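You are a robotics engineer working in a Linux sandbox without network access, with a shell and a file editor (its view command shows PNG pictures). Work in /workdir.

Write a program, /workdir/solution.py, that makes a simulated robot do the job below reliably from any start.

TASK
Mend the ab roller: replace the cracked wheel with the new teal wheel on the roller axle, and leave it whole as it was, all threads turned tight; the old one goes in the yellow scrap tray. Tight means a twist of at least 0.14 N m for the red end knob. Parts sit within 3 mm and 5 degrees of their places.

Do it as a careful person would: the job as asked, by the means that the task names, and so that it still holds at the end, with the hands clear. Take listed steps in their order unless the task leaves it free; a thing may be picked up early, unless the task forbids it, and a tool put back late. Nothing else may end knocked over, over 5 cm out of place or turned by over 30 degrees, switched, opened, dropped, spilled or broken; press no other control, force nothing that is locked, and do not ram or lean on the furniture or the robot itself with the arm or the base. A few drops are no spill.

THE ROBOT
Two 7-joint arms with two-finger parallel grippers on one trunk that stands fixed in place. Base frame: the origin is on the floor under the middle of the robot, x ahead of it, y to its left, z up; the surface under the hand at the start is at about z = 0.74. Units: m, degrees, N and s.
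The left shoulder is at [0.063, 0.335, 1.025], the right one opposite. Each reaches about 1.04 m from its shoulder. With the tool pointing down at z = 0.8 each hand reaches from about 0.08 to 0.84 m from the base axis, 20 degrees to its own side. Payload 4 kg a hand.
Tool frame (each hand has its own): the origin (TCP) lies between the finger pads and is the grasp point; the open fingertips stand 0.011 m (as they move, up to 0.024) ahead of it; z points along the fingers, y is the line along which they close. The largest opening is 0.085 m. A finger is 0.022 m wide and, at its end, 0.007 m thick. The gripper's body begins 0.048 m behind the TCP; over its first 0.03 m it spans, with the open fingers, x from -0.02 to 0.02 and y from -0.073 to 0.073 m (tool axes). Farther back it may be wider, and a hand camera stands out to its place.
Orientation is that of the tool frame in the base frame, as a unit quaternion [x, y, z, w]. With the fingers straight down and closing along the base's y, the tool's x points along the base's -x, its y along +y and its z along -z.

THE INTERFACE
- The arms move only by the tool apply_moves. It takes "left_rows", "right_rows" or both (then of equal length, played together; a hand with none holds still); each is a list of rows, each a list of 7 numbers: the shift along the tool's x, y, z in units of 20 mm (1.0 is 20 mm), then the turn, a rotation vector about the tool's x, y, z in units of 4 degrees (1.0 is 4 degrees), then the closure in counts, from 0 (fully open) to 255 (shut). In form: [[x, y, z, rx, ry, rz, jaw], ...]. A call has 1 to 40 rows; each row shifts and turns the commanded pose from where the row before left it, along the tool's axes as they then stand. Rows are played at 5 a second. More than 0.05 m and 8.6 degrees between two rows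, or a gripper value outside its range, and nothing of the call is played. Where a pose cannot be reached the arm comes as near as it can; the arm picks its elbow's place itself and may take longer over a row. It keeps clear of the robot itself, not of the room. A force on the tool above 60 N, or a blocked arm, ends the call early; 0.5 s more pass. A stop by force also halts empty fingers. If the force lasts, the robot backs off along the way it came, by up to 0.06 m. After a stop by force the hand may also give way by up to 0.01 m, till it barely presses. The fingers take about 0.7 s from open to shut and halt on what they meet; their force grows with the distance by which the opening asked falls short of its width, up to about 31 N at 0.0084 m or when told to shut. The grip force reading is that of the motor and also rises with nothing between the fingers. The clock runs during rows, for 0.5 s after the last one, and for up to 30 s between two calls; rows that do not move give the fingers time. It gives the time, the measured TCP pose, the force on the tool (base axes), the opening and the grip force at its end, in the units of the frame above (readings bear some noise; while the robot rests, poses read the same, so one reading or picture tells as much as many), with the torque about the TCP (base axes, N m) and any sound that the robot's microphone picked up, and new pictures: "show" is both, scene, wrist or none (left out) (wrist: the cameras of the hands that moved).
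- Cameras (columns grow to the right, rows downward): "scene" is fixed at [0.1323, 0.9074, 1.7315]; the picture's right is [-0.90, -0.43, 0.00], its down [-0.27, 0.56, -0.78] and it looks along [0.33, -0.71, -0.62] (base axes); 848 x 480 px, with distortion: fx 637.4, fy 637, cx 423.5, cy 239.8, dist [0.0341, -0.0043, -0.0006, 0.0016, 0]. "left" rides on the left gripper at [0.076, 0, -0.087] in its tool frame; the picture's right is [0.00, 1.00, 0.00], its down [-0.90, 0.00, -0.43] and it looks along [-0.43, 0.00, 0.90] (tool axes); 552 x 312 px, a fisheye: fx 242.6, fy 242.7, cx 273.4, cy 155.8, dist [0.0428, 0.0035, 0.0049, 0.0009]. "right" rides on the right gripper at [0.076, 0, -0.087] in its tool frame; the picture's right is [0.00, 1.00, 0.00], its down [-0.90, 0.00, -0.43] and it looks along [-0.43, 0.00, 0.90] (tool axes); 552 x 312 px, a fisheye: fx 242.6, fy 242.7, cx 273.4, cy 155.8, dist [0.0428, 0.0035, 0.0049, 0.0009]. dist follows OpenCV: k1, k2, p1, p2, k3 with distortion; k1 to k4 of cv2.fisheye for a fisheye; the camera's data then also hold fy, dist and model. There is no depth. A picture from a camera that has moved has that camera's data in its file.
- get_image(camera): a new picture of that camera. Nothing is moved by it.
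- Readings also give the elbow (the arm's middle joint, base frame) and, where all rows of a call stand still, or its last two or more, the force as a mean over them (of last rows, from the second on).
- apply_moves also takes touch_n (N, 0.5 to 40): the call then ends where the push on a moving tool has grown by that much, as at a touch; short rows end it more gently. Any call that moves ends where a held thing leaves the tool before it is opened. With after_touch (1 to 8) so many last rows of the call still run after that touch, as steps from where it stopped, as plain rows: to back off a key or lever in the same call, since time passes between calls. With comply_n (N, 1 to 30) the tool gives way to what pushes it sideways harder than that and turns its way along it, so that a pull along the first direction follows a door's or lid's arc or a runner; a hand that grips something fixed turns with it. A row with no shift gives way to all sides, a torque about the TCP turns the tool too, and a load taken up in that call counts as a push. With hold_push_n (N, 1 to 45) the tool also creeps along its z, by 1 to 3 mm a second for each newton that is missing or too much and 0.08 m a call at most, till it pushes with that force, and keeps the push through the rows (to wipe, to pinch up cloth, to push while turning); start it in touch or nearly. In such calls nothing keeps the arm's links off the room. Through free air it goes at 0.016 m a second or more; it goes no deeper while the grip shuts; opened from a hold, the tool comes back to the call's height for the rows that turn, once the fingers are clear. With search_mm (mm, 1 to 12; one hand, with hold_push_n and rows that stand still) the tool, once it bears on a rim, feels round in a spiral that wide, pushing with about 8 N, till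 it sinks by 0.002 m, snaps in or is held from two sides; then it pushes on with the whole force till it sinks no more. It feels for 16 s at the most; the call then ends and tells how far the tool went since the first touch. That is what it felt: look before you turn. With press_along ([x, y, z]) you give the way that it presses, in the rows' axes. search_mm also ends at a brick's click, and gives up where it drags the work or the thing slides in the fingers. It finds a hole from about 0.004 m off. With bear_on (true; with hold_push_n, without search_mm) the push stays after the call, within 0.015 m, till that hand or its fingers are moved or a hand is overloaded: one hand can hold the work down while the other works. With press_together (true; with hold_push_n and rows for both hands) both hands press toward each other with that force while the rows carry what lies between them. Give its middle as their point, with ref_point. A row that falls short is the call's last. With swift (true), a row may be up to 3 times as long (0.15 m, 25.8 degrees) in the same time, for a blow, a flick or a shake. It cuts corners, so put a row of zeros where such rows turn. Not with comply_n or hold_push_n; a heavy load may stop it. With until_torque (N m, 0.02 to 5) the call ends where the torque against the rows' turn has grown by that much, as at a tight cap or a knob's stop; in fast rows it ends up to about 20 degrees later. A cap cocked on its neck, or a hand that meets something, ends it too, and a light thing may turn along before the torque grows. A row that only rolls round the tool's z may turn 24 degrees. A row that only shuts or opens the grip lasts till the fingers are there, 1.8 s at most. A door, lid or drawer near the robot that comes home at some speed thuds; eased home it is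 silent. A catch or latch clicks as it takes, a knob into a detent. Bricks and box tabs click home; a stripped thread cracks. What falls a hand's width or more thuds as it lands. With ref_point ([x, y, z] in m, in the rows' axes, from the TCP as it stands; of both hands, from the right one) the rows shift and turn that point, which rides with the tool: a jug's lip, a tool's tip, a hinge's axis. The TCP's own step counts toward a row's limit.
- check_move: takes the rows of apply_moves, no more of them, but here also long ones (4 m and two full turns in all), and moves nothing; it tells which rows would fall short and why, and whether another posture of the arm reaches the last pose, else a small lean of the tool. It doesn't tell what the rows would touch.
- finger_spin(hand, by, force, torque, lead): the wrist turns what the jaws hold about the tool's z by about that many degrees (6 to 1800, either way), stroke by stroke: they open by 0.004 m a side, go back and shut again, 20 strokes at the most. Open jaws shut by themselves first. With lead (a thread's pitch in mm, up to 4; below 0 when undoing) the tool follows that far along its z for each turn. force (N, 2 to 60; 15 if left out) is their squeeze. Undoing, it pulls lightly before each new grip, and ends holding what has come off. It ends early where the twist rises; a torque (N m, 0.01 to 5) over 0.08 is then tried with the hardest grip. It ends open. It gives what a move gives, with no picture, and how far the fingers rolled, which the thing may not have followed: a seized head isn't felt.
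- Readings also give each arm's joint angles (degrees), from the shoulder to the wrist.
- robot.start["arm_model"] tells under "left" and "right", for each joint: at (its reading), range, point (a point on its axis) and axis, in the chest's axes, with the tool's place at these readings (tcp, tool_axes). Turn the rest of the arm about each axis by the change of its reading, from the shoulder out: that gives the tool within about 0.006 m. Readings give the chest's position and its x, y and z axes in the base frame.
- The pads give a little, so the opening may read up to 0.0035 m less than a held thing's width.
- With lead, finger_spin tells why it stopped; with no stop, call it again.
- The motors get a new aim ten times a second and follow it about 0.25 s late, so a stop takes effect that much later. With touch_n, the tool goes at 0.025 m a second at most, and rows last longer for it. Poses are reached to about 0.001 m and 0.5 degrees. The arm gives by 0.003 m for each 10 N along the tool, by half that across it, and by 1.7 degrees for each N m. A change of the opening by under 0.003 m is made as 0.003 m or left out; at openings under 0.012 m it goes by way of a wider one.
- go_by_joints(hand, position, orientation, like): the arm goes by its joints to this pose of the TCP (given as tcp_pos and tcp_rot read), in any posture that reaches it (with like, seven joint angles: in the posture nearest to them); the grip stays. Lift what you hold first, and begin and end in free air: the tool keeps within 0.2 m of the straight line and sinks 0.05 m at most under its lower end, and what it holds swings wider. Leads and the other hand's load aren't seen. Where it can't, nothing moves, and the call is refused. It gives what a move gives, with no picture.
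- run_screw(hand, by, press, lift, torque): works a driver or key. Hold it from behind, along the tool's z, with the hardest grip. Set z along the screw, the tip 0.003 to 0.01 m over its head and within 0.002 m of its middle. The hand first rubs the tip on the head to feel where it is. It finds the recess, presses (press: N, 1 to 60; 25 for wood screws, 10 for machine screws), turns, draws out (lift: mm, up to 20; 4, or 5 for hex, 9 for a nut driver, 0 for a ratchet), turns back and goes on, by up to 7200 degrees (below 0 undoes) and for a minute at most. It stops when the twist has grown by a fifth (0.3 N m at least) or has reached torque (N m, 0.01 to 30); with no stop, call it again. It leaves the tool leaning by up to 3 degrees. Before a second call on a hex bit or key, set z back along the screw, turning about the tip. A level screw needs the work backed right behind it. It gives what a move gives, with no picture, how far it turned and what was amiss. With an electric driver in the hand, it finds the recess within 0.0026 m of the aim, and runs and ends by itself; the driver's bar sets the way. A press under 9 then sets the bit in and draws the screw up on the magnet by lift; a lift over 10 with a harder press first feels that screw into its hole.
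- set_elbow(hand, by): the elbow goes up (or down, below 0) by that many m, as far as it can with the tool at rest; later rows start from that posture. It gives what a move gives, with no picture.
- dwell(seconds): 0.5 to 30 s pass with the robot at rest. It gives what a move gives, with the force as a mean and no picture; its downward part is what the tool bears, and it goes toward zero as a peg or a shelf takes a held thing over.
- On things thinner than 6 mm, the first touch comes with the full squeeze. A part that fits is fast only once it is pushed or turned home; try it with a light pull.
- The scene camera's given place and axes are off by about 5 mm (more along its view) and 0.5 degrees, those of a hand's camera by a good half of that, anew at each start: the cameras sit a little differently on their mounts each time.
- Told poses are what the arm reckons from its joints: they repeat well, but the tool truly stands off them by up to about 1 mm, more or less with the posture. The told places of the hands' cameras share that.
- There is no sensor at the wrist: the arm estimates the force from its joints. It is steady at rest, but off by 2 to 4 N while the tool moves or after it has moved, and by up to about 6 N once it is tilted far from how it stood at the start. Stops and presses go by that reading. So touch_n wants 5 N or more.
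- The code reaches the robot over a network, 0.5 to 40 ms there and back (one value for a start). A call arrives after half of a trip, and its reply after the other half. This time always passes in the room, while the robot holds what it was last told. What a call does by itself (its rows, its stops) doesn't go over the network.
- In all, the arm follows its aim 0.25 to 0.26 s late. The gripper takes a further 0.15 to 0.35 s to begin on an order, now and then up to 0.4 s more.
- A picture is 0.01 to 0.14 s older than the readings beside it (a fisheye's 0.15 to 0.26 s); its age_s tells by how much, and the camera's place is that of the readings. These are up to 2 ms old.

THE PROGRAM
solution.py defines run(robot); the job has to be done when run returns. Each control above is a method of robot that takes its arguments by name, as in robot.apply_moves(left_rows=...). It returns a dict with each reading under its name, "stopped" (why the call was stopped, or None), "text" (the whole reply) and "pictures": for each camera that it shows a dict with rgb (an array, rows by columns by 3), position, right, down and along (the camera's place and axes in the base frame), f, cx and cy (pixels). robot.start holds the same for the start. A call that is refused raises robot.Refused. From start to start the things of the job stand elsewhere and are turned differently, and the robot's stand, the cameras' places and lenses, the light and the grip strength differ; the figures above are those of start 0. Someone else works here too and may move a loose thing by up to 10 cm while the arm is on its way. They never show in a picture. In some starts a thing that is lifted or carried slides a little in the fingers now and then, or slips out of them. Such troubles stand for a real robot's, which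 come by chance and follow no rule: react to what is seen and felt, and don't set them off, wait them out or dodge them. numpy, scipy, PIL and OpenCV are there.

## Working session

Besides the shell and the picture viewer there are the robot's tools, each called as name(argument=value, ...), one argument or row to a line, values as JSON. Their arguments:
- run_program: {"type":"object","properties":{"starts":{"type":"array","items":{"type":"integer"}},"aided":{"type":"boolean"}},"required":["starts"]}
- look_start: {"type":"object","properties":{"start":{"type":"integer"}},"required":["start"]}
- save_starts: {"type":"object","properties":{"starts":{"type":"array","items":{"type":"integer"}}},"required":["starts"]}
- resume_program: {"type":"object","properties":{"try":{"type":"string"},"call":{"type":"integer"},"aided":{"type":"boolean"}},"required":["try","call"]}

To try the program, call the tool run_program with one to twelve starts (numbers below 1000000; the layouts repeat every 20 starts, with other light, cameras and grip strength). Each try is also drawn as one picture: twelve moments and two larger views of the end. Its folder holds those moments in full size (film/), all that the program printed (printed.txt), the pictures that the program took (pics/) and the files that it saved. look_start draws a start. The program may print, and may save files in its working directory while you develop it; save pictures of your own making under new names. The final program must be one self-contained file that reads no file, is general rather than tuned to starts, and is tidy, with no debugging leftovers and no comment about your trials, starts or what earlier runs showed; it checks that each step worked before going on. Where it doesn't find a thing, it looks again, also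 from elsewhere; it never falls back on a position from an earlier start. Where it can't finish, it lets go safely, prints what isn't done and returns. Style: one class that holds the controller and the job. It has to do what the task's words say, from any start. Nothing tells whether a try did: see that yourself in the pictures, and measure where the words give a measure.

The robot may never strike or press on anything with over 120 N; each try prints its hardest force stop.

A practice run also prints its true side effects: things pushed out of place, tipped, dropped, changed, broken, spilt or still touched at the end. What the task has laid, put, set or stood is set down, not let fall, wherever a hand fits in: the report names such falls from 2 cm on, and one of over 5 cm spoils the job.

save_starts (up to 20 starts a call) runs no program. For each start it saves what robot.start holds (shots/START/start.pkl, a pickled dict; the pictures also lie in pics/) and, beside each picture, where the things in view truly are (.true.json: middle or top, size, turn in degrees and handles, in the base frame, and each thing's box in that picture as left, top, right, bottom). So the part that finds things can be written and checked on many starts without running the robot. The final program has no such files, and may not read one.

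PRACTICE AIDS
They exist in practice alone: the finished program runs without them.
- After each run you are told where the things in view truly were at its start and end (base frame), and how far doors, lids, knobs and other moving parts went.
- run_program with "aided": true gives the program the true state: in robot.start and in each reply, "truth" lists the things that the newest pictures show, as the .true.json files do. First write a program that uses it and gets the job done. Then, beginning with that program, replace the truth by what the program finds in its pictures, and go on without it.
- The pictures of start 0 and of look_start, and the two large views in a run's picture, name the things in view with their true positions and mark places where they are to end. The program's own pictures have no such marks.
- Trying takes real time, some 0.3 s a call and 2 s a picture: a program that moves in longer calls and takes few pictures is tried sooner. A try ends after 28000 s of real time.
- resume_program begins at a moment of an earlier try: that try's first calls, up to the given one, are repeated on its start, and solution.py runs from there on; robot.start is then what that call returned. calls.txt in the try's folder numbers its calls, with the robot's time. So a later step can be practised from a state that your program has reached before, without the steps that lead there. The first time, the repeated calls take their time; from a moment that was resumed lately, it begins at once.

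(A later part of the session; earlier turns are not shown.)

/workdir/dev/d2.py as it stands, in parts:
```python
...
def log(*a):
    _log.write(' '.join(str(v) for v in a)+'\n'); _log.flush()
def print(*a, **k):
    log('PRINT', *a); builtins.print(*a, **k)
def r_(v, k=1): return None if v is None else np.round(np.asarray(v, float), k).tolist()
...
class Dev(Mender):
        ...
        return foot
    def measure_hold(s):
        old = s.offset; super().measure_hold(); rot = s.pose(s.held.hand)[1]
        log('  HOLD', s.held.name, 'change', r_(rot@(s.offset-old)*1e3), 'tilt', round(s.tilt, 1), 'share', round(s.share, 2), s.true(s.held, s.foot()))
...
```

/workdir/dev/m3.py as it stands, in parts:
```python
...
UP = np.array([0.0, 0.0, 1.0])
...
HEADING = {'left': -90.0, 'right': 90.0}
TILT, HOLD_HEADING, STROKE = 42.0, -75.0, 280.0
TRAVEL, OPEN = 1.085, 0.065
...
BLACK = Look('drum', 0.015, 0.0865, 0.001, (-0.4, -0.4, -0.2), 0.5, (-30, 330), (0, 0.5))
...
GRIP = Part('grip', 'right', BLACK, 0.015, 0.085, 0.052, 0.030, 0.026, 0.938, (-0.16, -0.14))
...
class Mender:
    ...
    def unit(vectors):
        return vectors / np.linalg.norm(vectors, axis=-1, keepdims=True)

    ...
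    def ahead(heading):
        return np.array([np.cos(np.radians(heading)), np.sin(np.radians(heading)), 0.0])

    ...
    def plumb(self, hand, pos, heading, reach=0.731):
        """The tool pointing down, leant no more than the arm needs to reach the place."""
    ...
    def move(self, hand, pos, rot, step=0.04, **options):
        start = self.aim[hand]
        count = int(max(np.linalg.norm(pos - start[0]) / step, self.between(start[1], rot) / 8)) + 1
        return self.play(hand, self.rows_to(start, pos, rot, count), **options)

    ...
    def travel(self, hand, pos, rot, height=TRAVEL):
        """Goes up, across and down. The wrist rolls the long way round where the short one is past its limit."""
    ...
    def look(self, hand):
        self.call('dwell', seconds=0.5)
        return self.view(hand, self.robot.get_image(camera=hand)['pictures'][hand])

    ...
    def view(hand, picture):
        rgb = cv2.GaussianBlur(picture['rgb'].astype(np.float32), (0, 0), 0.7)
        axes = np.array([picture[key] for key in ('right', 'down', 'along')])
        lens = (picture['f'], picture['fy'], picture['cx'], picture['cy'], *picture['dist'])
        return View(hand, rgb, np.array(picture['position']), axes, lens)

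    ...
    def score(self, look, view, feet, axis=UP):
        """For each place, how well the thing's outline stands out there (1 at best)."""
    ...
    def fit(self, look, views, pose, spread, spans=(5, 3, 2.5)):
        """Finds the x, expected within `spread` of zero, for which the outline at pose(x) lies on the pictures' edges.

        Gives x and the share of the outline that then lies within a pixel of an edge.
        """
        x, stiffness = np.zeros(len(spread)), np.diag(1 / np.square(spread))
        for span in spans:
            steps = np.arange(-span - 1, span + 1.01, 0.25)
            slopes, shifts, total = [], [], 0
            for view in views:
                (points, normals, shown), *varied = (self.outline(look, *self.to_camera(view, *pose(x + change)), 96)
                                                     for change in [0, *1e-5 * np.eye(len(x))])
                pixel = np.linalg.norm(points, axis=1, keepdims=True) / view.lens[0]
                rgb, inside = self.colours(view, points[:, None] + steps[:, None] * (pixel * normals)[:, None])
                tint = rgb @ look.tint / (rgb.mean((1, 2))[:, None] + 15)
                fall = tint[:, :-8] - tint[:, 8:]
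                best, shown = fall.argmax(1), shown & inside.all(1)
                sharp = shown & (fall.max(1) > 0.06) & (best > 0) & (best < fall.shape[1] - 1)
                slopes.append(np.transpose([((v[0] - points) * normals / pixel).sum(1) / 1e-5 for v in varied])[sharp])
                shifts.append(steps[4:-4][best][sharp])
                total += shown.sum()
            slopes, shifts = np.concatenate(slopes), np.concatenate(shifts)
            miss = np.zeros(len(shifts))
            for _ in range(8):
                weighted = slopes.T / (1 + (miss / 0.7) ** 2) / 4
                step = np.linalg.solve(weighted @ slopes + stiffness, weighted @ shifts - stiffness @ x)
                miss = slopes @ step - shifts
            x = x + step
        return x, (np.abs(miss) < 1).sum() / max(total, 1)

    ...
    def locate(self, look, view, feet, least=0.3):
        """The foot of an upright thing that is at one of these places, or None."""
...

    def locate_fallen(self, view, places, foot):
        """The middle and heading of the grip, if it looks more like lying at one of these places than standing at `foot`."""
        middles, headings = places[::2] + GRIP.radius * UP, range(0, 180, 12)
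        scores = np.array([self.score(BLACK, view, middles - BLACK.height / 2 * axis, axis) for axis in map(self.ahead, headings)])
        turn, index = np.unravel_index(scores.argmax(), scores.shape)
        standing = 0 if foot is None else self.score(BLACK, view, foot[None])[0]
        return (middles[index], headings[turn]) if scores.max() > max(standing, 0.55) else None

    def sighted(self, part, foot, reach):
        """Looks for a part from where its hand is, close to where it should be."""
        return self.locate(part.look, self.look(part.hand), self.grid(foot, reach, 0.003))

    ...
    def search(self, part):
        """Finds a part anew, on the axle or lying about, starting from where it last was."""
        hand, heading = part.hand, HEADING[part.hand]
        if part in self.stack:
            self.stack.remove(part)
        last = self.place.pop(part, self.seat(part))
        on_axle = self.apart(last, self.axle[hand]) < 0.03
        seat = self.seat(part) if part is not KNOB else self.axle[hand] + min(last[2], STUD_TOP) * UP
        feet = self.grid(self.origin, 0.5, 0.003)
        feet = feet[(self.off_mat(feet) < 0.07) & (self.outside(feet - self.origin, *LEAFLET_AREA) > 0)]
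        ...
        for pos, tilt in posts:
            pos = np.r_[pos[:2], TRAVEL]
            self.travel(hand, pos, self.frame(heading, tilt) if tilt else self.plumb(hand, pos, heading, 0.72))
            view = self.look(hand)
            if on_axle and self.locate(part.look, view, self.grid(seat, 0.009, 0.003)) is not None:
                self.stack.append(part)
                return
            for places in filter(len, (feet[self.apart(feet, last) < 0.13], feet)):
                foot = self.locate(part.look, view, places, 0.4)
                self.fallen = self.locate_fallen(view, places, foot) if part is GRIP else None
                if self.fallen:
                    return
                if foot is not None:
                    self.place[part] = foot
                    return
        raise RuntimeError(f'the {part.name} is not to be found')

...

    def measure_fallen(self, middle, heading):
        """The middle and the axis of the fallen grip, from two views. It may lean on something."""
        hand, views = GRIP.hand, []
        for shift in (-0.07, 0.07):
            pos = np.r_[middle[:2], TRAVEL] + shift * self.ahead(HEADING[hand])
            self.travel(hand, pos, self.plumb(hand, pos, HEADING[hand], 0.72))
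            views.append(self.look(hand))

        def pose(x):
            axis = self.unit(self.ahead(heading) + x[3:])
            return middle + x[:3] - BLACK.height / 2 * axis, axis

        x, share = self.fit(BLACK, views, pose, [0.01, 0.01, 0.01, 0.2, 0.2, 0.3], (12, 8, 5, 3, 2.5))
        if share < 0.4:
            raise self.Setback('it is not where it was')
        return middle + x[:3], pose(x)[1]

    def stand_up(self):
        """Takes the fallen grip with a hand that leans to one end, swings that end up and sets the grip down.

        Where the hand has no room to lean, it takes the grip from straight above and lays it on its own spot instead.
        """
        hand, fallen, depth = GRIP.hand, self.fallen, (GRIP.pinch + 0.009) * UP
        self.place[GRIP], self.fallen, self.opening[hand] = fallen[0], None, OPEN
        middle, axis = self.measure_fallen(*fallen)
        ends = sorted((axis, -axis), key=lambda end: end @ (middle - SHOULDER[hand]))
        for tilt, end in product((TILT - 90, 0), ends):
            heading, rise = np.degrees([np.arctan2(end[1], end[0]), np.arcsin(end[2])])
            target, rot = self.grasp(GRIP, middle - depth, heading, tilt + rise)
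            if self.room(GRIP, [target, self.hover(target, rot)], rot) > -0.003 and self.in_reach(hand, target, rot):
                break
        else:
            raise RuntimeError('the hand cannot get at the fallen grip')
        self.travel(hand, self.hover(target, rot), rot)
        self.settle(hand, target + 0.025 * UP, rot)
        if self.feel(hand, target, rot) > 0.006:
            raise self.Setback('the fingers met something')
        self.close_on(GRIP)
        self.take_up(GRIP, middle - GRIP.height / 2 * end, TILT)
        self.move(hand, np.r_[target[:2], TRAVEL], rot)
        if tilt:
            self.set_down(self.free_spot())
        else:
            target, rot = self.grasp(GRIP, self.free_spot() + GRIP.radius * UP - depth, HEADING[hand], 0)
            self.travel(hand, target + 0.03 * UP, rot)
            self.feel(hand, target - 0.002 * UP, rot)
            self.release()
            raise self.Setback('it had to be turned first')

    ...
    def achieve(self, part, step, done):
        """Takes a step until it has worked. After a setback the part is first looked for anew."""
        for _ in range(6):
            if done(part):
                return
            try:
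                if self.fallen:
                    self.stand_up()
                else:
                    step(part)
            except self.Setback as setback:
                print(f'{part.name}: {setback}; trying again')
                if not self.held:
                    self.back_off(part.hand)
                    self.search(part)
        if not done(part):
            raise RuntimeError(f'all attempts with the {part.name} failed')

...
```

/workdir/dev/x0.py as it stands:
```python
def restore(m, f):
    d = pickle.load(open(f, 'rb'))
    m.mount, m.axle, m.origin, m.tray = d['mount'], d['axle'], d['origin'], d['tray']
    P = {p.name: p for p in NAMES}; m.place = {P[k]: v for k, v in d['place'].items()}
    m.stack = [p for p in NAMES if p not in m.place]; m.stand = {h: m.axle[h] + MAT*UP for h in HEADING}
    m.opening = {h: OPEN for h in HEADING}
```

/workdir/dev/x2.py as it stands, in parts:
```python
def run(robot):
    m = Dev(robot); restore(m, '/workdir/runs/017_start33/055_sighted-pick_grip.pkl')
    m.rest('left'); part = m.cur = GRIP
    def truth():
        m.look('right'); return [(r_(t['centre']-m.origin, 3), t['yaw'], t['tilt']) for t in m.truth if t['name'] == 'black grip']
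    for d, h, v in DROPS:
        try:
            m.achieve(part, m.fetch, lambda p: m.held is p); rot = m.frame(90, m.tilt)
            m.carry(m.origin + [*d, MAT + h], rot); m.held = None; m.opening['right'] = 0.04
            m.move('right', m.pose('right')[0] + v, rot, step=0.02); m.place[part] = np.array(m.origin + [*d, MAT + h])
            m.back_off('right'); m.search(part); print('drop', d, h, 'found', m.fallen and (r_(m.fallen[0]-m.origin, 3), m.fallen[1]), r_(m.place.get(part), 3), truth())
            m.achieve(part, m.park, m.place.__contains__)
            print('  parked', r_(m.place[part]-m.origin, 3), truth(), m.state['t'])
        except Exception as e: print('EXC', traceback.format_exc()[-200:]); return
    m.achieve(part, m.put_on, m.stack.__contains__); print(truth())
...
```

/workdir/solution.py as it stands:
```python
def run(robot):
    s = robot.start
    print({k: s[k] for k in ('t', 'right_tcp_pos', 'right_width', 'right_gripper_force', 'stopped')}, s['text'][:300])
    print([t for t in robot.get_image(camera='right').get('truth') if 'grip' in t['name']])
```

resume_program(
  try="025_start574",
  call=389,
  aided=true,
)

```text
start 574: the program ran to its end; ended at 586 s after 1 calls; force stops 0; side effects: ab grip is still touched; picture: runs/032_start574/film.png
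truly, at the start (base frame, m): teal wheel middle [0.391, 0.118, 0.765], turned 27.0 degrees; orange spacer middle [0.49, -0.07, 0.885], turned -90.0 degrees; teal wheel middle [0.49, -0.07, 0.909], turned -90.0 degrees; white collar middle [0.49, -0.07, 0.932], turned -90.0 degrees; black grip middle [0.49, -0.07, 0.98], turned -90.0 degrees; red end knob middle [0.49, -0.07, 1.033], turned -90.0 degrees; cracked wheel middle [0.49, -0.07, 0.861], turned -90.0 degrees; scrap top [0.5, -0.285, 0.752], turned -90.0 degrees; roller axle middle [0.49, -0.07, 0.894], turned -90.0 degrees; repair stand middle [0.49, -0.07, 0.773], turned -90.0 degrees; ab roller board middle [0.44, -0.07, 0.744], turned -90.0 degrees; yellow scrap tray middle [0.5, -0.285, 0.762], turned -90.0 degrees; leaflet middle [0.715, -0.07, 0.873], turned -90.0 degrees
truly, at the end (base frame, m): teal wheel middle [0.49, -0.07, 0.861], turned 26.0 degrees; orange spacer middle [0.491, -0.07, 0.885], turned -89.0 degrees; teal wheel middle [0.49, -0.07, 0.909], turned -88.0 degrees; white collar middle [0.49, -0.07, 0.932], turned -89.0 degrees; black grip middle [0.335, -0.212, 0.791], turned -91.0 degrees; red end knob middle [0.523, -0.449, 0.757], turned 89.0 degrees; cracked wheel middle [0.504, -0.29, 0.769], turned -87.0 degrees; scrap top [0.5, -0.285, 0.752], turned -90.0 degrees; yellow scrap tray middle [0.5, -0.285, 0.762], turned -90.0 degrees; ab roller board middle [0.44, -0.07, 0.744], turned -90.0 degrees; roller axle middle [0.49, -0.07, 0.894], turned -87.0 degrees; repair stand middle [0.49, -0.07, 0.773], turned -90.0 degrees; leaflet middle [0.715, -0.07, 0.873], turned -90.0 degrees
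{'t': 585.9, 'right_tcp_pos': [0.3322, -0.2216, 0.8453], 'right_width': 0.036, 'right_gripper_force': 0.2, 'stopped': None} t: 585.9
left_tcp_pos: [0.4497, 0.1502, 1.0848]
left_tcp_rot: [0.661, 0.659, -0.253, 0.254]
left_ft_force: [0.3, 0.8, 0.5]
left_wrist_torque: [0.01, 0.2, -0.29]
left_width: 0.0648
left_gripper_force: 0.1
left_joint angles: [24.1, 14.9, 36.2, 99.7, -50.2, 83.4, -64.7]
left_elbow: [0.1649, 0.2899, 1.4
[{'name': 'black grip', 'centre': [0.335, -0.212, 0.791], 'size': [0.03, 0.029, 0.085], 'yaw': -91.0, 'tilt': 0, 'foot_top_z': [0.748, 0.833]}]
```

```bash
cd /workdir && for f in $(grep -l -E "gave way|left the tool" runs/01[379]_*/printed.txt); do d=$(dirname $f); echo $d; grep -B3 -A3 -E "PRINT.*(gave way|left the tool)" $d/log.txt | cut -c1-150; done; grep -h "left the tool" runs/01[379]_*/log.txt | grep '!!' | wc -l
```

```text
runs/017_start42
  LOC drum 9 [0.3826, -0.1138, 0.748] share 0.78 score 0.97 err [0.6, -0.8, 0.5] tilt 0
  go r [0.3824, -0.1219, 0.8254] err [0.5, -0.3, -0.5] 0.1 F [-1.4, 0.5, 0.5] J [17.0, 38.0, 23.0, 131.0, -80.0, 58.0, -16.0]  
  !! 622.9 apply_moves stopped in row 1 (right hand): the held thing left the tool; the commanded pose is now the measured one None
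PRINT grip: stopped in row 1 (right hand): the held thing left the tool; the commanded pose is now the measured one; trying again
  jaw r 0.065 0.0649 0.1 [-1.0, -0.4, 0.8]
  go r [0.3832, -0.1559, 0.8929] err [-0.0, 0.1, 0.4] 0.1 F [-0.9, -1.2, -0.4] J [15.0, 27.0, 28.0, 128.0, -65.0, 62.0, -28.0]  
  go r [0.3832, -0.1558, 1.085] err [0.0, -0.1, -0.7] 0.1 F [-0.5, -1.0, -0.2] J [21.0, 5.0, 30.0, 110.0, -45.0, 79.0, -66.0]  
runs/019_start43
  LOC drum 9 [0.3799, -0.0639, 0.748] share 0.78 score 0.97 err [-0.1, 0.1, 0.5] tilt 0
  go r [0.3801, -0.0725, 0.8254] err [0.2, 0.2, 0.4] 0.3 F [0.4, -2.1, -0.6] J [17.0, 37.0, 11.0, 130.0, -85.0, 48.0, -19.0]  
  !! 598.4 apply_moves stopped in row 1 (right hand): the held thing left the tool; the commanded pose is now the measured one None
PRINT grip: the hold on it gave way; trying again
  jaw r 0.065 0.0647 0.0 [0.3, -1.4, -1.6]
  go r [0.3802, -0.1059, 0.8929] err [-0.6, -0.2, 0.0] 0.2 F [-0.3, -0.2, -1.4] J [14.0, 25.0, 15.0, 129.0, -69.0, 53.0, -34.0]  
  go r [0.3796, -0.1061, 1.085] err [0.3, -0.2, 0.3] 0.1 F [1.4, -1.7, -0.1] J [19.0, 4.0, 17.0, 110.0, -46.0, 71.0, -74.0]  
runs/019_start52
  LOC drum 9 [0.4754, -0.21, 0.748] share 0.78 score 0.95 err [-0.6, -0.0, 0.5] tilt 0
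  go r [0.4755, -0.218, 0.8254] err [-0.4, 0.1, 0.5] 0.2 F [0.7, 0.2, 2.2] J [-12.0, 42.0, 1.0, 111.0, -55.0, 54.0, -33.0]  
  !! 586.2 apply_moves stopped in row 1 (right hand): the held thing left the tool; the commanded pose is now the measured one None
PRINT grip: the hold on it gave way; trying again
  jaw r 0.065 0.0654 0.0 [0.5, 0.4, 2.3]
  go r [0.4749, -0.2514, 0.8933] err [-0.1, -0.2, -0.1] 0.0 F [0.9, -0.2, 2.8] J [-14.0, 35.0, 4.0, 107.0, -48.0, 64.0, -40.0]  
  go r [0.4748, -0.2516, 1.085] err [0.1, 0.1, 0.2] 0.2 F [0.8, -1.9, 2.7] J [-13.0, 19.0, 6.0, 91.0, -41.0, 87.0, -63.0]  
12
```

```bash
cd /workdir && python - <<'E'
s=open('dev/m3.py').read()
def rep(old,new):
    global s
    assert s.count(old)==1, old
    s=s.replace(old,new)
a=s.index("    def measure_fallen(self"); b=s.index("    def stand_up(self):")
s=s[:a]+s[b:]
a=s.index("    def locate_fallen(self"); b=s.index("    def sighted(self")
s=s[:a]+'''    def locate_fallen(self, view, places):
        """The middle and axis of the grip if it lies at one of these places, or None. One view alone cannot tell."""
        middles, axes = places[::2] + GRIP.radius * UP, [self.ahead(heading) for heading in range(0, 180, 12)]
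        scores = np.array([self.score(BLACK, view, middles - BLACK.height / 2 * axis, axis) for axis in axes])
        turn, index = np.unravel_index(scores.argmax(), scores.shape)
        if scores.max() < 0.4:
            return None
        views = [view]
        for shift in (-0.07, 0.07):
            pos = np.r_[middles[index, :2] + [shift, -0.03], TRAVEL]
            self.travel(view.hand, pos, self.plumb(view.hand, pos, HEADING[view.hand], 0.72))
            views.append(self.look(view.hand))

        def pose(x):
            axis = self.unit(axes[turn] + x[3:])
            return middles[index] + x[:3] - BLACK.height / 2 * axis, axis

        x, share = self.fit(BLACK, views, pose, [0.01, 0.01, 0.01, 0.2, 0.2, 0.3], (16, 12, 8, 5, 3, 2.5))
        axis = pose(x)[1]
        return (middles[index] + x[:3], axis) if share > 0.5 and abs(axis[2]) < 0.8 else None

'''+s[b:]
rep('''                foot = self.locate(part.look, view, places, 0.4)
                self.fallen = self.locate_fallen(view, places, foot) if part is GRIP else None
                if self.fallen:
                    return
''','''                self.fallen = self.locate_fallen(view, places) if part is GRIP else None
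                if self.fallen:
                    return
                foot = self.locate(part.look, view, places, 0.4)
''')
rep('''        hand, fallen, depth = GRIP.hand, self.fallen, (GRIP.pinch + 0.009) * UP
        self.place[GRIP], self.fallen, self.opening[hand] = fallen[0], None, OPEN
        middle, axis = self.measure_fallen(*fallen)
''','''        hand, (middle, axis), depth = GRIP.hand, self.fallen, (GRIP.pinch + 0.009) * UP
        self.place[GRIP], self.fallen, self.opening[hand] = middle, None, OPEN
''')
open('dev/m3.py','w').write(s)
d=open('dev/d2.py').read()
if 'locate_fallen' not in d:
    d=d.replace("    def measure_hold(s):","""    def locate_fallen(s, view, places):
        s.share = 0; f = super().locate_fallen(view, places)
        log('  FALLEN', len(places), f and (r_(f[0], 4), r_(f[1], 2)), 'share', round(s.share, 2), [(t['centre'], t['yaw'], t['tilt']) for t in s.truth if t['name'] == 'black grip']); return f
    def measure_hold(s):""")
    open('dev/d2.py','w').write(d)
x=open('dev/x2.py').read()
x=x.replace("(r_(m.fallen[0]-m.origin, 3), m.fallen[1])","(r_(m.fallen[0]-m.origin, 3), r_(m.fallen[1], 2))")
open('dev/x2.py','w').write(x)
E
cat dev/m3.py dev/d2.py dev/x0.py dev/x2.py > solution.py
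```

```text
(no output)
```

resume_program(
  try="017_start33",
  call=368,
  aided=true,
)

```text
start 33: the program ran to its end; ended at 1025 s after 397 calls; force stops 0; side effects: none; picture: runs/033_start33/film.png
truly, at the start (base frame, m): teal wheel middle [0.465, 0.117, 0.765], turned 71.0 degrees; orange spacer middle [0.49, -0.07, 0.885], turned -90.0 degrees; teal wheel middle [0.49, -0.07, 0.909], turned -90.0 degrees; white collar middle [0.49, -0.07, 0.932], turned -90.0 degrees; black grip middle [0.49, -0.07, 0.98], turned -90.0 degrees; red end knob middle [0.49, -0.07, 1.033], turned -90.0 degrees; cracked wheel middle [0.49, -0.07, 0.861], turned -90.0 degrees; scrap top [0.5, -0.285, 0.752], turned -90.0 degrees; roller axle middle [0.49, -0.07, 0.894], turned -90.0 degrees; repair stand middle [0.49, -0.07, 0.773], turned -90.0 degrees; ab roller board middle [0.44, -0.07, 0.744], turned -90.0 degrees; leaflet middle [0.715, -0.07, 0.873], turned -90.0 degrees
truly, at the end (base frame, m): teal wheel middle [0.49, -0.07, 0.861], turned 71.0 degrees; orange spacer middle [0.491, -0.071, 0.885], turned -88.0 degrees; teal wheel middle [0.49, -0.07, 0.909], turned -88.0 degrees; white collar middle [0.49, -0.07, 0.932], turned -87.0 degrees; black grip middle [0.38, -0.161, 0.762], turned 132.0 degrees; red end knob middle [0.521, -0.45, 0.757], turned 89.0 degrees; cracked wheel middle [0.505, -0.29, 0.769], turned -87.0 degrees; scrap top [0.5, -0.285, 0.752], turned -90.0 degrees; roller axle middle [0.49, -0.071, 0.894], turned -86.0 degrees; yellow scrap tray middle [0.5, -0.285, 0.762], turned -90.0 degrees; repair stand middle [0.49, -0.07, 0.773], turned -90.0 degrees; ab roller board middle [0.44, -0.07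, 0.744], turned -90.0 degrees; leaflet middle [0.715, -0.07, 0.873], turned -90.0 degrees
drop (-0.08, -0.07) 0.31 found ([-0.189, -0.083, 0.761], [-0.98, 0.18, -0.05]) None [([-0.189, -0.082, 0.762], -100.0, 90)]
grip: it had to be turned first; trying again
  parked [-0.159, -0.143, 0.748] [([-0.158, -0.141, 0.79], -180.0, 0)] 651.5
drop (-0.16, -0.14) 0.3 found None [0.383, -0.17, 0.748] [([-0.108, -0.093, 0.79], -180.0, 0)]
  parked [-0.108, -0.095, 0.748] [([-0.108, -0.093, 0.79], -180.0, 0)] 682.6
drop (-0.12, -0.105) 0.31 found None [0.395, -0.155, 0.748] [([-0.097, -0.079, 0.79], -180.0, 0)]
  parked [-0.097, -0.081, 0.748] [([-0.097, -0.079, 0.79], -180.0, 0)] 713.4
grip: the hold on it gave way; trying again
drop (-0.12, -0.105) 0.31 found None [0.347, -0.206, 0.748] [([-0.145, -0.13, 0.79], 179.0, 0)]
  parked [-0.145, -0.131, 0.748] [([-0.145, -0.13, 0.79], 179.0, 0)] 745.6
drop (-0.16, -0.14) 0.3 found ([-0.154, -0.063, 0.761], [0.68, 0.73, -0.05]) None [([-0.154, -0.062, 0.762], -43.0, 90)]
grip: it slipped out of the fingers; trying again
grip: it had to be turned first; trying again
  parked [-0.16, -0.141, 0.748] [([-0.16, -0.139, 0.79], 35.0, 0)] 855.7
drop (-0.05, -0.04) 0.31 found ([-0.111, -0.087, 0.76], [0.75, 0.66, 0.03]) None [([-0.111, -0.086, 0.762], 132.0, 90)]
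grip: the fingers met something; trying again
grip: the fingers met something; trying again
grip: the fingers met something; trying again
grip: the fingers met something; trying again
grip: the fingers met something; trying again
grip: the fingers met something; trying again
EXC        ~~~~~~~~~~~~~~~^^^^^^^^^^^^^^^^^^
  File "solution.py", line 924, in achieve
    raise RuntimeError(f'all attempts with the {part.name} failed')
RuntimeError: all attempts with the grip failed
```

```bash
cd /workdir && L=runs/033_start33/log.txt; grep -B9 -A3 "PRINT grip: it slipped" $L | cut -c1-150; echo; grep -m1 -B9 -A2 "PRINT grip: the fingers met" $L | cut -c1-150; grep FALLEN $L | cut -c1-150; grep "jaw r 0.026" $L | awk '{print $4,$5}' | tr '\n' ';'
```

```text
LOOK 38 776.2 right truth_grip w 0.0644 axle ([0.49, -0.071, 0.894], -86.0)
PRINT drop (-0.16, -0.14) 0.3 found ([-0.154, -0.063, 0.761], [0.68, 0.73, -0.05]) None [([-0.154, -0.062, 0.762], -43.0, 90)]
STEP 776.2 grip park
  go r [0.3393, -0.1353, 1.085] err [-0.2, -0.3, -0.5] 0.1 F [3.5, -2.4, 0.0] J [36.0, 6.0, 1.0, 93.0, 1.0, 84.0, -168.0]  
  go r [0.3393, -0.1353, 0.8565] err [0.8, -0.1, -0.3] 0.1 F [0.8, -0.9, 1.3] J [39.0, 23.0, 5.0, 119.0, -2.0, 41.0, -166.0]  
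  go r [0.3375, -0.1373, 0.8015] err [0.2, -0.1, -0.3] 0.1 F [0.6, -1.1, 0.2] J [44.0, 30.0, 12.0, 123.0, -10.0, 31.0, -158.0]  
  go r [0.3375, -0.1373, 0.7765] err [0.3, -0.3, 0.1] 0.1 F [1.6, -1.9, 0.7] J [43.0, 34.0, 10.0, 124.0, -12.0, 26.0, -156.0]  
  jaw r 0.026 0.0262 1.9 [1.8, -1.8, 0.8]
  !! 785.1 apply_moves stopped in row 2 (right hand): the held thing left the tool; the commanded pose is now the measured one None
PRINT grip: it slipped out of the fingers; trying again
  jaw r 0.065 0.0651 0.1 [1.0, -1.6, -1.0]
  go r [0.3401, -0.1348, 0.9162] err [-0.5, -0.4, 0.2] 0.2 F [0.8, -0.2, -0.5] J [49.0, 16.0, 17.0, 115.0, -5.0, 53.0, -162.0]  
  go r [0.3396, -0.1352, 1.085] err [0.1, -0.8, 0.5] 0.2 F [0.6, -0.7, -1.6] J [50.0, 6.0, 17.0, 93.0, -1.0, 84.0, -166.0]  

LOOK 52 890.3 right truth_grip w 0.0651 axle ([0.49, -0.071, 0.894], -86.0)
PRINT drop (-0.05, -0.04) 0.31 found ([-0.111, -0.087, 0.76], [0.75, 0.66, 0.03]) None [([-0.111, -0.086, 0.762], 132.0, 90)]
STEP 890.3 grip park
  go r [0.3789, -0.1631, 1.085] err [0.7, -0.3, 0.3] 0.2 F [0.6, -2.8, 0.0] J [88.0, 10.0, 72.0, 95.0, -10.0, 81.0, -153.0]  
  go r [0.3789, -0.1631, 0.8554] err [-0.1, -0.4, -0.9] 0.3 F [1.7, -0.9, -0.1] J [67.0, 30.0, 56.0, 122.0, -37.0, 45.0, -127.0]  
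  go r [0.3801, -0.1621, 0.8004] err [0.5, 0.6, -0.0] 0.2 F [0.9, -0.1, 0.7] J [61.0, 36.0, 47.0, 124.0, -47.0, 37.0, -119.0]  
  go r [0.3801, -0.1621, 0.8004] err [0.3, 0.7, 0.4] 0.2 F [1.0, -0.1, 0.5] J [61.0, 36.0, 47.0, 124.0, -47.0, 37.0, -119.0]  
  go r [0.3801, -0.1621, 0.8004] err [-1.0, 0.1, -0.4] 0.3 F [0.8, -0.3, 0.7] J [60.0, 36.0, 46.0, 125.0, -48.0, 36.0, -118.0]  
  go r [0.3801, -0.1621, 0.7754] err [-0.6, 0.5, 17.5] 0.4 F [0.9, -1.2, 1.8] J [60.0, 37.0, 45.0, 125.0, -49.0, 35.0, -117.0] TOUCH 
PRINT grip: the fingers met something; trying again
  jaw r 0.065 0.0651 0.1 [0.8, -1.0, 1.4]
  go r [0.3782, -0.1629, 0.873] err [0.5, -1.0, -0.8] 0.5 F [1.4, -0.9, -0.5] J [68.0, 28.0, 57.0, 121.0, -34.0, 47.0, -129.0]  
  FALLEN 5889 ([0.3023, -0.158, 0.7611], [-0.98, 0.18, -0.05]) share 0.99 [([0.302, -0.157, 0.762], -100.0, 90)]
  FALLEN 5823 ([0.332, -0.2138, 0.7595], [0.0, 1.0, -0.06]) share 1.0 [([0.332, -0.214, 0.762], 180.0, 90)]
  FALLEN 5820 None share 0.25 [([0.383, -0.168, 0.79], -180.0, 0)]
  FALLEN 5909 None share 0.42 [([0.394, -0.154, 0.79], -180.0, 0)]
  FALLEN 5909 None share 0.25 [([0.346, -0.205, 0.79], 179.0, 0)]
  FALLEN 5820 ([0.3371, -0.1377, 0.7613], [0.68, 0.73, -0.05]) share 0.99 [([0.337, -0.137, 0.762], -43.0, 90)]
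  FALLEN 5494 ([0.3378, -0.1389, 0.7606], [0.68, 0.73, -0.02]) share 1.0 [([0.337, -0.138, 0.762], -43.0, 90)]
  FALLEN 5821 ([0.3311, -0.2149, 0.7609], [0.01, 1.0, -0.08]) share 0.99 [([0.331, -0.215, 0.762], 0.0, 90)]
  FALLEN 5889 ([0.3803, -0.1619, 0.7602], [0.75, 0.66, 0.03]) share 0.99 [([0.38, -0.161, 0.762], 132.0, 90)]
  FALLEN 5906 ([0.3801, -0.1621, 0.7597], [0.75, 0.66, -0.0]) share 1.0 [([0.38, -0.161, 0.762], 132.0, 90)]
  FALLEN 5908 ([0.3802, -0.1621, 0.7601], [0.75, 0.66, 0.02]) share 0.99 [([0.38, -0.161, 0.762], 132.0, 90)]
  FALLEN 5906 ([0.38, -0.1622, 0.7606], [0.75, 0.66, -0.01]) share 0.98 [([0.38, -0.161, 0.762], 132.0, 90)]
  FALLEN 5905 ([0.3802, -0.1619, 0.7595], [0.75, 0.66, 0.0]) share 0.99 [([0.38, -0.161, 0.762], 132.0, 90)]
  FALLEN 5902 ([0.3801, -0.1619, 0.7594], [0.75, 0.66, 0.03]) share 0.99 [([0.38, -0.161, 0.762], 132.0, 90)]
  FALLEN 5908 ([0.3802, -0.1619, 0.76], [0.75, 0.66, 0.02]) share 0.99 [([0.38, -0.161, 0.762], 132.0, 90)]
0.0273 3.5;0.0276 4.4;0.028 4.3;0.0276 5.5;0.0276 4.1;0.0269 19.9;0.028 4.4;0.0262 1.9;0.0276 4.1;0.028 3.7;0.0276 5.6;
```

```bash
cd /workdir && python - <<'E'
s=open('dev/m3.py').read()
def rep(old,new):
    global s
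    assert s.count(old)==1, old
    s=s.replace(old,new)
rep("self.opening[hand] = middle, None, OPEN","self.opening[hand] = middle, None, 0.044")
rep("rot) > -0.003 and self.in_reach","rot) > -0.006 and self.in_reach")
rep("""        self.move(hand, np.r_[target[:2], TRAVEL], rot)
        if tilt:""","""        self.move(hand, np.r_[target[:2], TRAVEL], rot, step=0.02)
        if tilt:""")
open('dev/m3.py','w').write(s)
x=open('dev/x2.py').read()
x=x[:x.index('DROPS = ')]+"""DROPS = [((-.05, -.04), .31, (-.1, -.09, 0)), ((-.16, -.14), .3, (.08, .07, 0)), ((-.06, -.05), .31, (-.1, -.09, 0)), ((-.16, -.14), .3, (0, 0, -.1)),
         ((-.13, -.11), .31, (.12, .11, 0)), ((-.16, -.14), .2, (0, 0, -.1))]
"""
open('dev/x2.py','w').write(x)
E
cat dev/m3.py dev/d2.py dev/x0.py dev/x2.py > solution.py
```

```text
(no output)
```

resume_program(
  try="017_start33",
  call=368,
  aided=true,
)

```text
start 33: the program ran to its end; ended at 656 s after 75 calls; force stops 0; side effects: none; picture: runs/034_start33/film.png
truly, at the start (base frame, m): teal wheel middle [0.465, 0.117, 0.765], turned 71.0 degrees; orange spacer middle [0.49, -0.07, 0.885], turned -90.0 degrees; teal wheel middle [0.49, -0.07, 0.909], turned -90.0 degrees; white collar middle [0.49, -0.07, 0.932], turned -90.0 degrees; black grip middle [0.49, -0.07, 0.98], turned -90.0 degrees; red end knob middle [0.49, -0.07, 1.033], turned -90.0 degrees; cracked wheel middle [0.49, -0.07, 0.861], turned -90.0 degrees; scrap top [0.5, -0.285, 0.752], turned -90.0 degrees; roller axle middle [0.49, -0.07, 0.894], turned -90.0 degrees; repair stand middle [0.49, -0.07, 0.773], turned -90.0 degrees; ab roller board middle [0.44, -0.07, 0.744], turned -90.0 degrees; leaflet middle [0.715, -0.07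, 0.873], turned -90.0 degrees
truly, at the end (base frame, m): teal wheel middle [0.49, -0.07, 0.861], turned 71.0 degrees; orange spacer middle [0.491, -0.071, 0.885], turned -89.0 degrees; teal wheel middle [0.49, -0.071, 0.909], turned -88.0 degrees; white collar middle [0.49, -0.07, 0.932], turned -88.0 degrees; black grip middle [0.381, -0.274, 0.762], turned -180.0 degrees; red end knob middle [0.521, -0.45, 0.757], turned 89.0 degrees; cracked wheel middle [0.504, -0.289, 0.769], turned -87.0 degrees; scrap top [0.5, -0.285, 0.752], turned -90.0 degrees; roller axle middle [0.49, -0.071, 0.894], turned -86.0 degrees; yellow scrap tray middle [0.5, -0.285, 0.762], turned -90.0 degrees; repair stand middle [0.49, -0.07, 0.773], turned -90.0 degrees; ab roller board middle [0.44, -0.07, 0.744], turned -90.0 degrees; leaflet middle [0.715, -0.07, 0.873], turned -90.0 degrees
drop (-0.05, -0.04) 0.31 found ([-0.133, -0.042, 0.759], [-0.92, 0.4, 0.03]) None [([-0.132, -0.041, 0.762], -114.0, 90)]
  parked [-0.16, -0.145, 0.748] [([-0.16, -0.143, 0.79], 180.0, 0)] 624.0
drop (-0.16, -0.14) 0.3 found ([-0.11, -0.2, 0.761], [-0.0, 1.0, -0.07]) None [([-0.11, -0.199, 0.762], -180.0, 90)]
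EXC   self.stand_up()
    ~~~~~~~~~~~~~^^
  File "solution.py", line 641, in stand_up
    raise RuntimeError('the hand cannot get at the fallen grip')
RuntimeError: the hand cannot get at the fallen grip
```

```bash
cd /workdir && python - <<'E'
x=open('dev/x2.py').read()
x=x[:x.index('DROPS = ')]+"""DROPS = [((-.06, -.05), .31, (-.1, -.09, 0)), ((-.16, -.14), .3, (0, 0, -.1)), ((-.07, -.06), .31, (-.08, -.07, 0)), ((-.16, -.14), .2, (0, 0, -.1)), ((-.06, -.05), .31, (-.1, -.09, 0))]
"""
open('dev/x2.py','w').write(x)
E
cat dev/m3.py dev/d2.py dev/x0.py dev/x2.py > solution.py
```

```text
(no output)
```

resume_program(
  try="017_start33",
  call=368,
  aided=true,
)

```text
start 33: the program ran to its end; ended at 789 s after 190 calls; force stops 0; side effects: none; picture: runs/035_start33/film.png
truly, at the start (base frame, m): teal wheel middle [0.465, 0.117, 0.765], turned 71.0 degrees; orange spacer middle [0.49, -0.07, 0.885], turned -90.0 degrees; teal wheel middle [0.49, -0.07, 0.909], turned -90.0 degrees; white collar middle [0.49, -0.07, 0.932], turned -90.0 degrees; black grip middle [0.49, -0.07, 0.98], turned -90.0 degrees; red end knob middle [0.49, -0.07, 1.033], turned -90.0 degrees; cracked wheel middle [0.49, -0.07, 0.861], turned -90.0 degrees; scrap top [0.5, -0.285, 0.752], turned -90.0 degrees; roller axle middle [0.49, -0.07, 0.894], turned -90.0 degrees; repair stand middle [0.49, -0.07, 0.773], turned -90.0 degrees; ab roller board middle [0.44, -0.07, 0.744], turned -90.0 degrees; leaflet middle [0.715, -0.07, 0.873], turned -90.0 degrees
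truly, at the end (base frame, m): teal wheel middle [0.49, -0.07, 0.861], turned 71.0 degrees; orange spacer middle [0.491, -0.071, 0.885], turned -89.0 degrees; teal wheel middle [0.49, -0.071, 0.909], turned -88.0 degrees; white collar middle [0.49, -0.07, 0.932], turned -88.0 degrees; black grip middle [0.354, -0.069, 0.762], turned 153.0 degrees; red end knob middle [0.521, -0.45, 0.757], turned 89.0 degrees; cracked wheel middle [0.504, -0.289, 0.769], turned -87.0 degrees; scrap top [0.5, -0.285, 0.752], turned -90.0 degrees; roller axle middle [0.49, -0.071, 0.894], turned -86.0 degrees; repair stand middle [0.49, -0.07, 0.773], turned -90.0 degrees; ab roller board middle [0.44, -0.07, 0.744], turned -90.0 degrees; leaflet middle [0.715, -0.07, 0.873], turned -90.0 degrees; yellow scrap tray middle [0.5, -0.285, 0.762], turned -90.0 degrees
drop (-0.06, -0.05) 0.31 found ([-0.162, -0.092, 0.761], [1.0, -0.09, 0.03]) None [([-0.162, -0.091, 0.762], 85.0, 90)]
grip: it had to be turned first; trying again
  parked [-0.161, -0.142, 0.748] [([-0.161, -0.14, 0.79], 72.0, 0)] 660.1
drop (-0.16, -0.14) 0.3 found None [0.334, -0.213, 0.748] [([-0.158, -0.136, 0.79], 72.0, 0)]
  parked [-0.157, -0.138, 0.748] [([-0.158, -0.136, 0.79], 72.0, 0)] 692.7
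drop (-0.07, -0.06) 0.31 found None [0.393, -0.159, 0.748] [([-0.098, -0.083, 0.79], 72.0, 0)]
  parked [-0.098, -0.085, 0.748] [([-0.098, -0.083, 0.79], 72.0, 0)] 724.6
grip: the hold on it gave way; trying again
drop (-0.16, -0.14) 0.2 found None [0.329, -0.213, 0.748] [([-0.162, -0.136, 0.79], 72.0, 0)]
  parked [-0.162, -0.138, 0.748] [([-0.162, -0.136, 0.79], 72.0, 0)] 757.7
drop (-0.06, -0.05) 0.31 found ([-0.137, 0.005, 0.762], [0.45, 0.89, 0.01]) None [([-0.137, 0.006, 0.762], 153.0, 90)]
EXC   self.stand_up()
    ~~~~~~~~~~~~~^^
  File "solution.py", line 641, in stand_up
    raise RuntimeError('the hand cannot get at the fallen grip')
RuntimeError: the hand cannot get at the fallen grip
```

```bash
cd /workdir && python - <<'E'
s=open('dev/m3.py').read()
def rep(old,new):
    global s
    assert s.count(old)==1, old
    s=s.replace(old,new)
rep("product((TILT - 90, 0), ends)","product((TILT - 90, 0, -24, 24), ends)")
rep("        if tilt:\n            self.set_down","        if tilt == TILT - 90:\n            self.set_down")
rep("GRIP.radius * UP - depth, HEADING[hand], 0)","GRIP.radius * UP - depth, HEADING[hand], tilt)")
rep("Where the hand has no room to lean, it takes the grip from straight above and lays it on its own spot instead.",
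    "Where the hand has no room to lean that far, it first lays the grip where there is more.")
open('dev/m3.py','w').write(s)
E
cat > dev/x1.py <<'E'
def run(robot):
    m = Dev(robot); restore(m, '/workdir/runs/017_start33/055_sighted-pick_grip.pkl'); part = m.cur = GRIP
    def truth():
        m.look('right'); return [(r_(t['centre']-m.origin, 3), t['yaw'], t['tilt']) for t in m.truth if t['name'] == 'black grip']
    try:
        m.search(part); m.achieve(part, m.put_on, m.stack.__contains__); print(truth())
    except Exception as e: print('EXC', traceback.format_exc()[-200:]); return
E
cat dev/m3.py dev/d2.py dev/x0.py dev/x1.py > solution.py; tail -2 runs/035_start33/calls.txt
```

```text
557 788.6 s get_image
558 788.7 s check_move
```

resume_program(
  try="035_start33",
  call=557,
  aided=true,
)

```text
start 33: the program ran to its end; ended at 901 s after 80 calls; force stops 0; side effects: none; picture: runs/036_start33/film.png
truly, at the start (base frame, m): teal wheel middle [0.465, 0.117, 0.765], turned 71.0 degrees; orange spacer middle [0.49, -0.07, 0.885], turned -90.0 degrees; teal wheel middle [0.49, -0.07, 0.909], turned -90.0 degrees; white collar middle [0.49, -0.07, 0.932], turned -90.0 degrees; black grip middle [0.49, -0.07, 0.98], turned -90.0 degrees; red end knob middle [0.49, -0.07, 1.033], turned -90.0 degrees; cracked wheel middle [0.49, -0.07, 0.861], turned -90.0 degrees; scrap top [0.5, -0.285, 0.752], turned -90.0 degrees; roller axle middle [0.49, -0.07, 0.894], turned -90.0 degrees; repair stand middle [0.49, -0.07, 0.773], turned -90.0 degrees; ab roller board middle [0.44, -0.07, 0.744], turned -90.0 degrees; leaflet middle [0.715, -0.07, 0.873], turned -90.0 degrees
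truly, at the end (base frame, m): teal wheel middle [0.49, -0.07, 0.861], turned 71.0 degrees; orange spacer middle [0.491, -0.071, 0.885], turned -88.0 degrees; teal wheel middle [0.49, -0.071, 0.909], turned -88.0 degrees; white collar middle [0.49, -0.071, 0.932], turned -88.0 degrees; black grip middle [0.49, -0.071, 0.98], turned 71.0 degrees; red end knob middle [0.521, -0.45, 0.757], turned 89.0 degrees; cracked wheel middle [0.504, -0.289, 0.769], turned -87.0 degrees; roller axle middle [0.49, -0.071, 0.894], turned -86.0 degrees; repair stand middle [0.49, -0.07, 0.773], turned -90.0 degrees; leaflet middle [0.715, -0.07, 0.873], turned -90.0 degrees; ab roller board middle [0.44, -0.07, 0.744], turned -90.0 degrees; yellow scrap tray middle [0.5, -0.285, 0.762], turned -90.0 degrees
grip: it had to be turned first; trying again
grip: the hold on it gave way; trying again
[([-0.001, 0.004, 0.98], 71.0, 180)]
```

```bash
cd /workdir && python - <<'E'
s=open('dev/m3.py').read()
def rep(old,new):
    global s
    assert s.count(old)==1, old
    s=s.replace(old,new)
rep("if share > 0.5 and abs(axis[2]) < 0.8","if share > 0.6 and abs(axis[2]) < 0.8")
rep("""        for _ in range(6):
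            if done(part):""","""        for _ in range(8):
            if done(part):""")
rep('''"""Finds a part anew, on the axle or lying about, starting from where it last was."""''','''"""Finds a part anew, on the axle, standing about or fallen over, starting from where it last was."""''')
open('dev/m3.py','w').write(s)
E
diff dev/m2.py dev/m3.py; cp dev/m3.py solution.py; python -m pyflakes solution.py 2>&1 | head; awk 'length>130' solution.py | wc -l; grep -nE "open\(|pickle|truth|import " solution.py
```

```text
77c77
<         self.origin = self.tray = self.posture = None
---
>         self.origin = self.tray = self.posture = self.fallen = None
392a393,413
>     def locate_fallen(self, view, places):
>         """The middle and axis of the grip if it lies at one of these places, or None. One view alone cannot tell."""
>         middles, axes = places[::2] + GRIP.radius * UP, [self.ahead(heading) for heading in range(0, 180, 12)]
>         scores = np.array([self.score(BLACK, view, middles - BLACK.height / 2 * axis, axis) for axis in axes])
>         turn, index = np.unravel_index(scores.argmax(), scores.shape)
>         if scores.max() < 0.4:
>             return None
>         views = [view]
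>         for shift in (-0.07, 0.07):
>             pos = np.r_[middles[index, :2] + [shift, -0.03], TRAVEL]
>             self.travel(view.hand, pos, self.plumb(view.hand, pos, HEADING[view.hand], 0.72))
>             views.append(self.look(view.hand))
> 
>         def pose(x):
>             axis = self.unit(axes[turn] + x[3:])
>             return middles[index] + x[:3] - BLACK.height / 2 * axis, axis
> 
>         x, share = self.fit(BLACK, views, pose, [0.01, 0.01, 0.01, 0.2, 0.2, 0.3], (16, 12, 8, 5, 3, 2.5))
>         axis = pose(x)[1]
>         return (middles[index] + x[:3], axis) if share > 0.6 and abs(axis[2]) < 0.8 else None
> 
466c487
<         """Finds a part anew, on the axle or lying about, starting from where it last was."""
---
>         """Finds a part anew, on the axle, standing about or fallen over, starting from where it last was."""
488,489c509,513
<             for places in (feet[self.apart(feet, last) < 0.13], feet):
<                 foot = self.locate(part.look, view, places, 0.4) if len(places) else None
---
>             for places in filter(len, (feet[self.apart(feet, last) < 0.13], feet)):
>                 self.fallen = self.locate_fallen(view, places) if part is GRIP else None
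>                 if self.fallen:
>                     return
>                 foot = self.locate(part.look, view, places, 0.4)
602a627,657
>     def stand_up(self):
>         """Takes the fallen grip with a hand that leans to one end, swings that end up and sets the grip down.
> 
>         Where the hand has no room to lean that far, it first lays the grip where there is more.
>         """
>         hand, (middle, axis), depth = GRIP.hand, self.fallen, (GRIP.pinch + 0.009) * UP
>         self.place[GRIP], self.fallen, self.opening[hand] = middle, None, 0.044
>         ends = sorted((axis, -axis), key=lambda end: end @ (middle - SHOULDER[hand]))
>         for tilt, end in product((TILT - 90, 0, -24, 24), ends):
>             heading, rise = np.degrees([np.arctan2(end[1], end[0]), np.arcsin(end[2])])
>             target, rot = self.grasp(GRIP, middle - depth, heading, tilt + rise)
>             if self.room(GRIP, [target, self.hover(target, rot)], rot) > -0.006 and self.in_reach(hand, target, rot):
>                 break
>         else:
>             raise RuntimeError('the hand cannot get at the fallen grip')
>         self.travel(hand, self.hover(target, rot), rot)
>         self.settle(hand, target + 0.025 * UP, rot)
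>         if self.feel(hand, target, rot) > 0.006:
>             raise self.Setback('the fingers met something')
>         self.close_on(GRIP)
>         self.take_up(GRIP, middle - GRIP.height / 2 * end, TILT)
>         self.move(hand, np.r_[target[:2], TRAVEL], rot, step=0.02)
>         if tilt == TILT - 90:
>             self.set_down(self.free_spot())
>         else:
>             target, rot = self.grasp(GRIP, self.free_spot() + GRIP.radius * UP - depth, HEADING[hand], tilt)
>             self.travel(hand, target + 0.03 * UP, rot)
>             self.feel(hand, target - 0.002 * UP, rot)
>             self.release()
>             raise self.Setback('it had to be turned first')
> 
855c910
<         for _ in range(6):
---
>         for _ in range(8):
859c914,917
<                 step(part)
---
>                 if self.fallen:
>                     self.stand_up()
>                 else:
>                     step(part)
python3.13: No module named pyflakes
1
7:from collections import namedtuple
8:from itertools import product
10:import cv2
11:import numpy as np
12:from scipy.spatial.transform import Rotation
```

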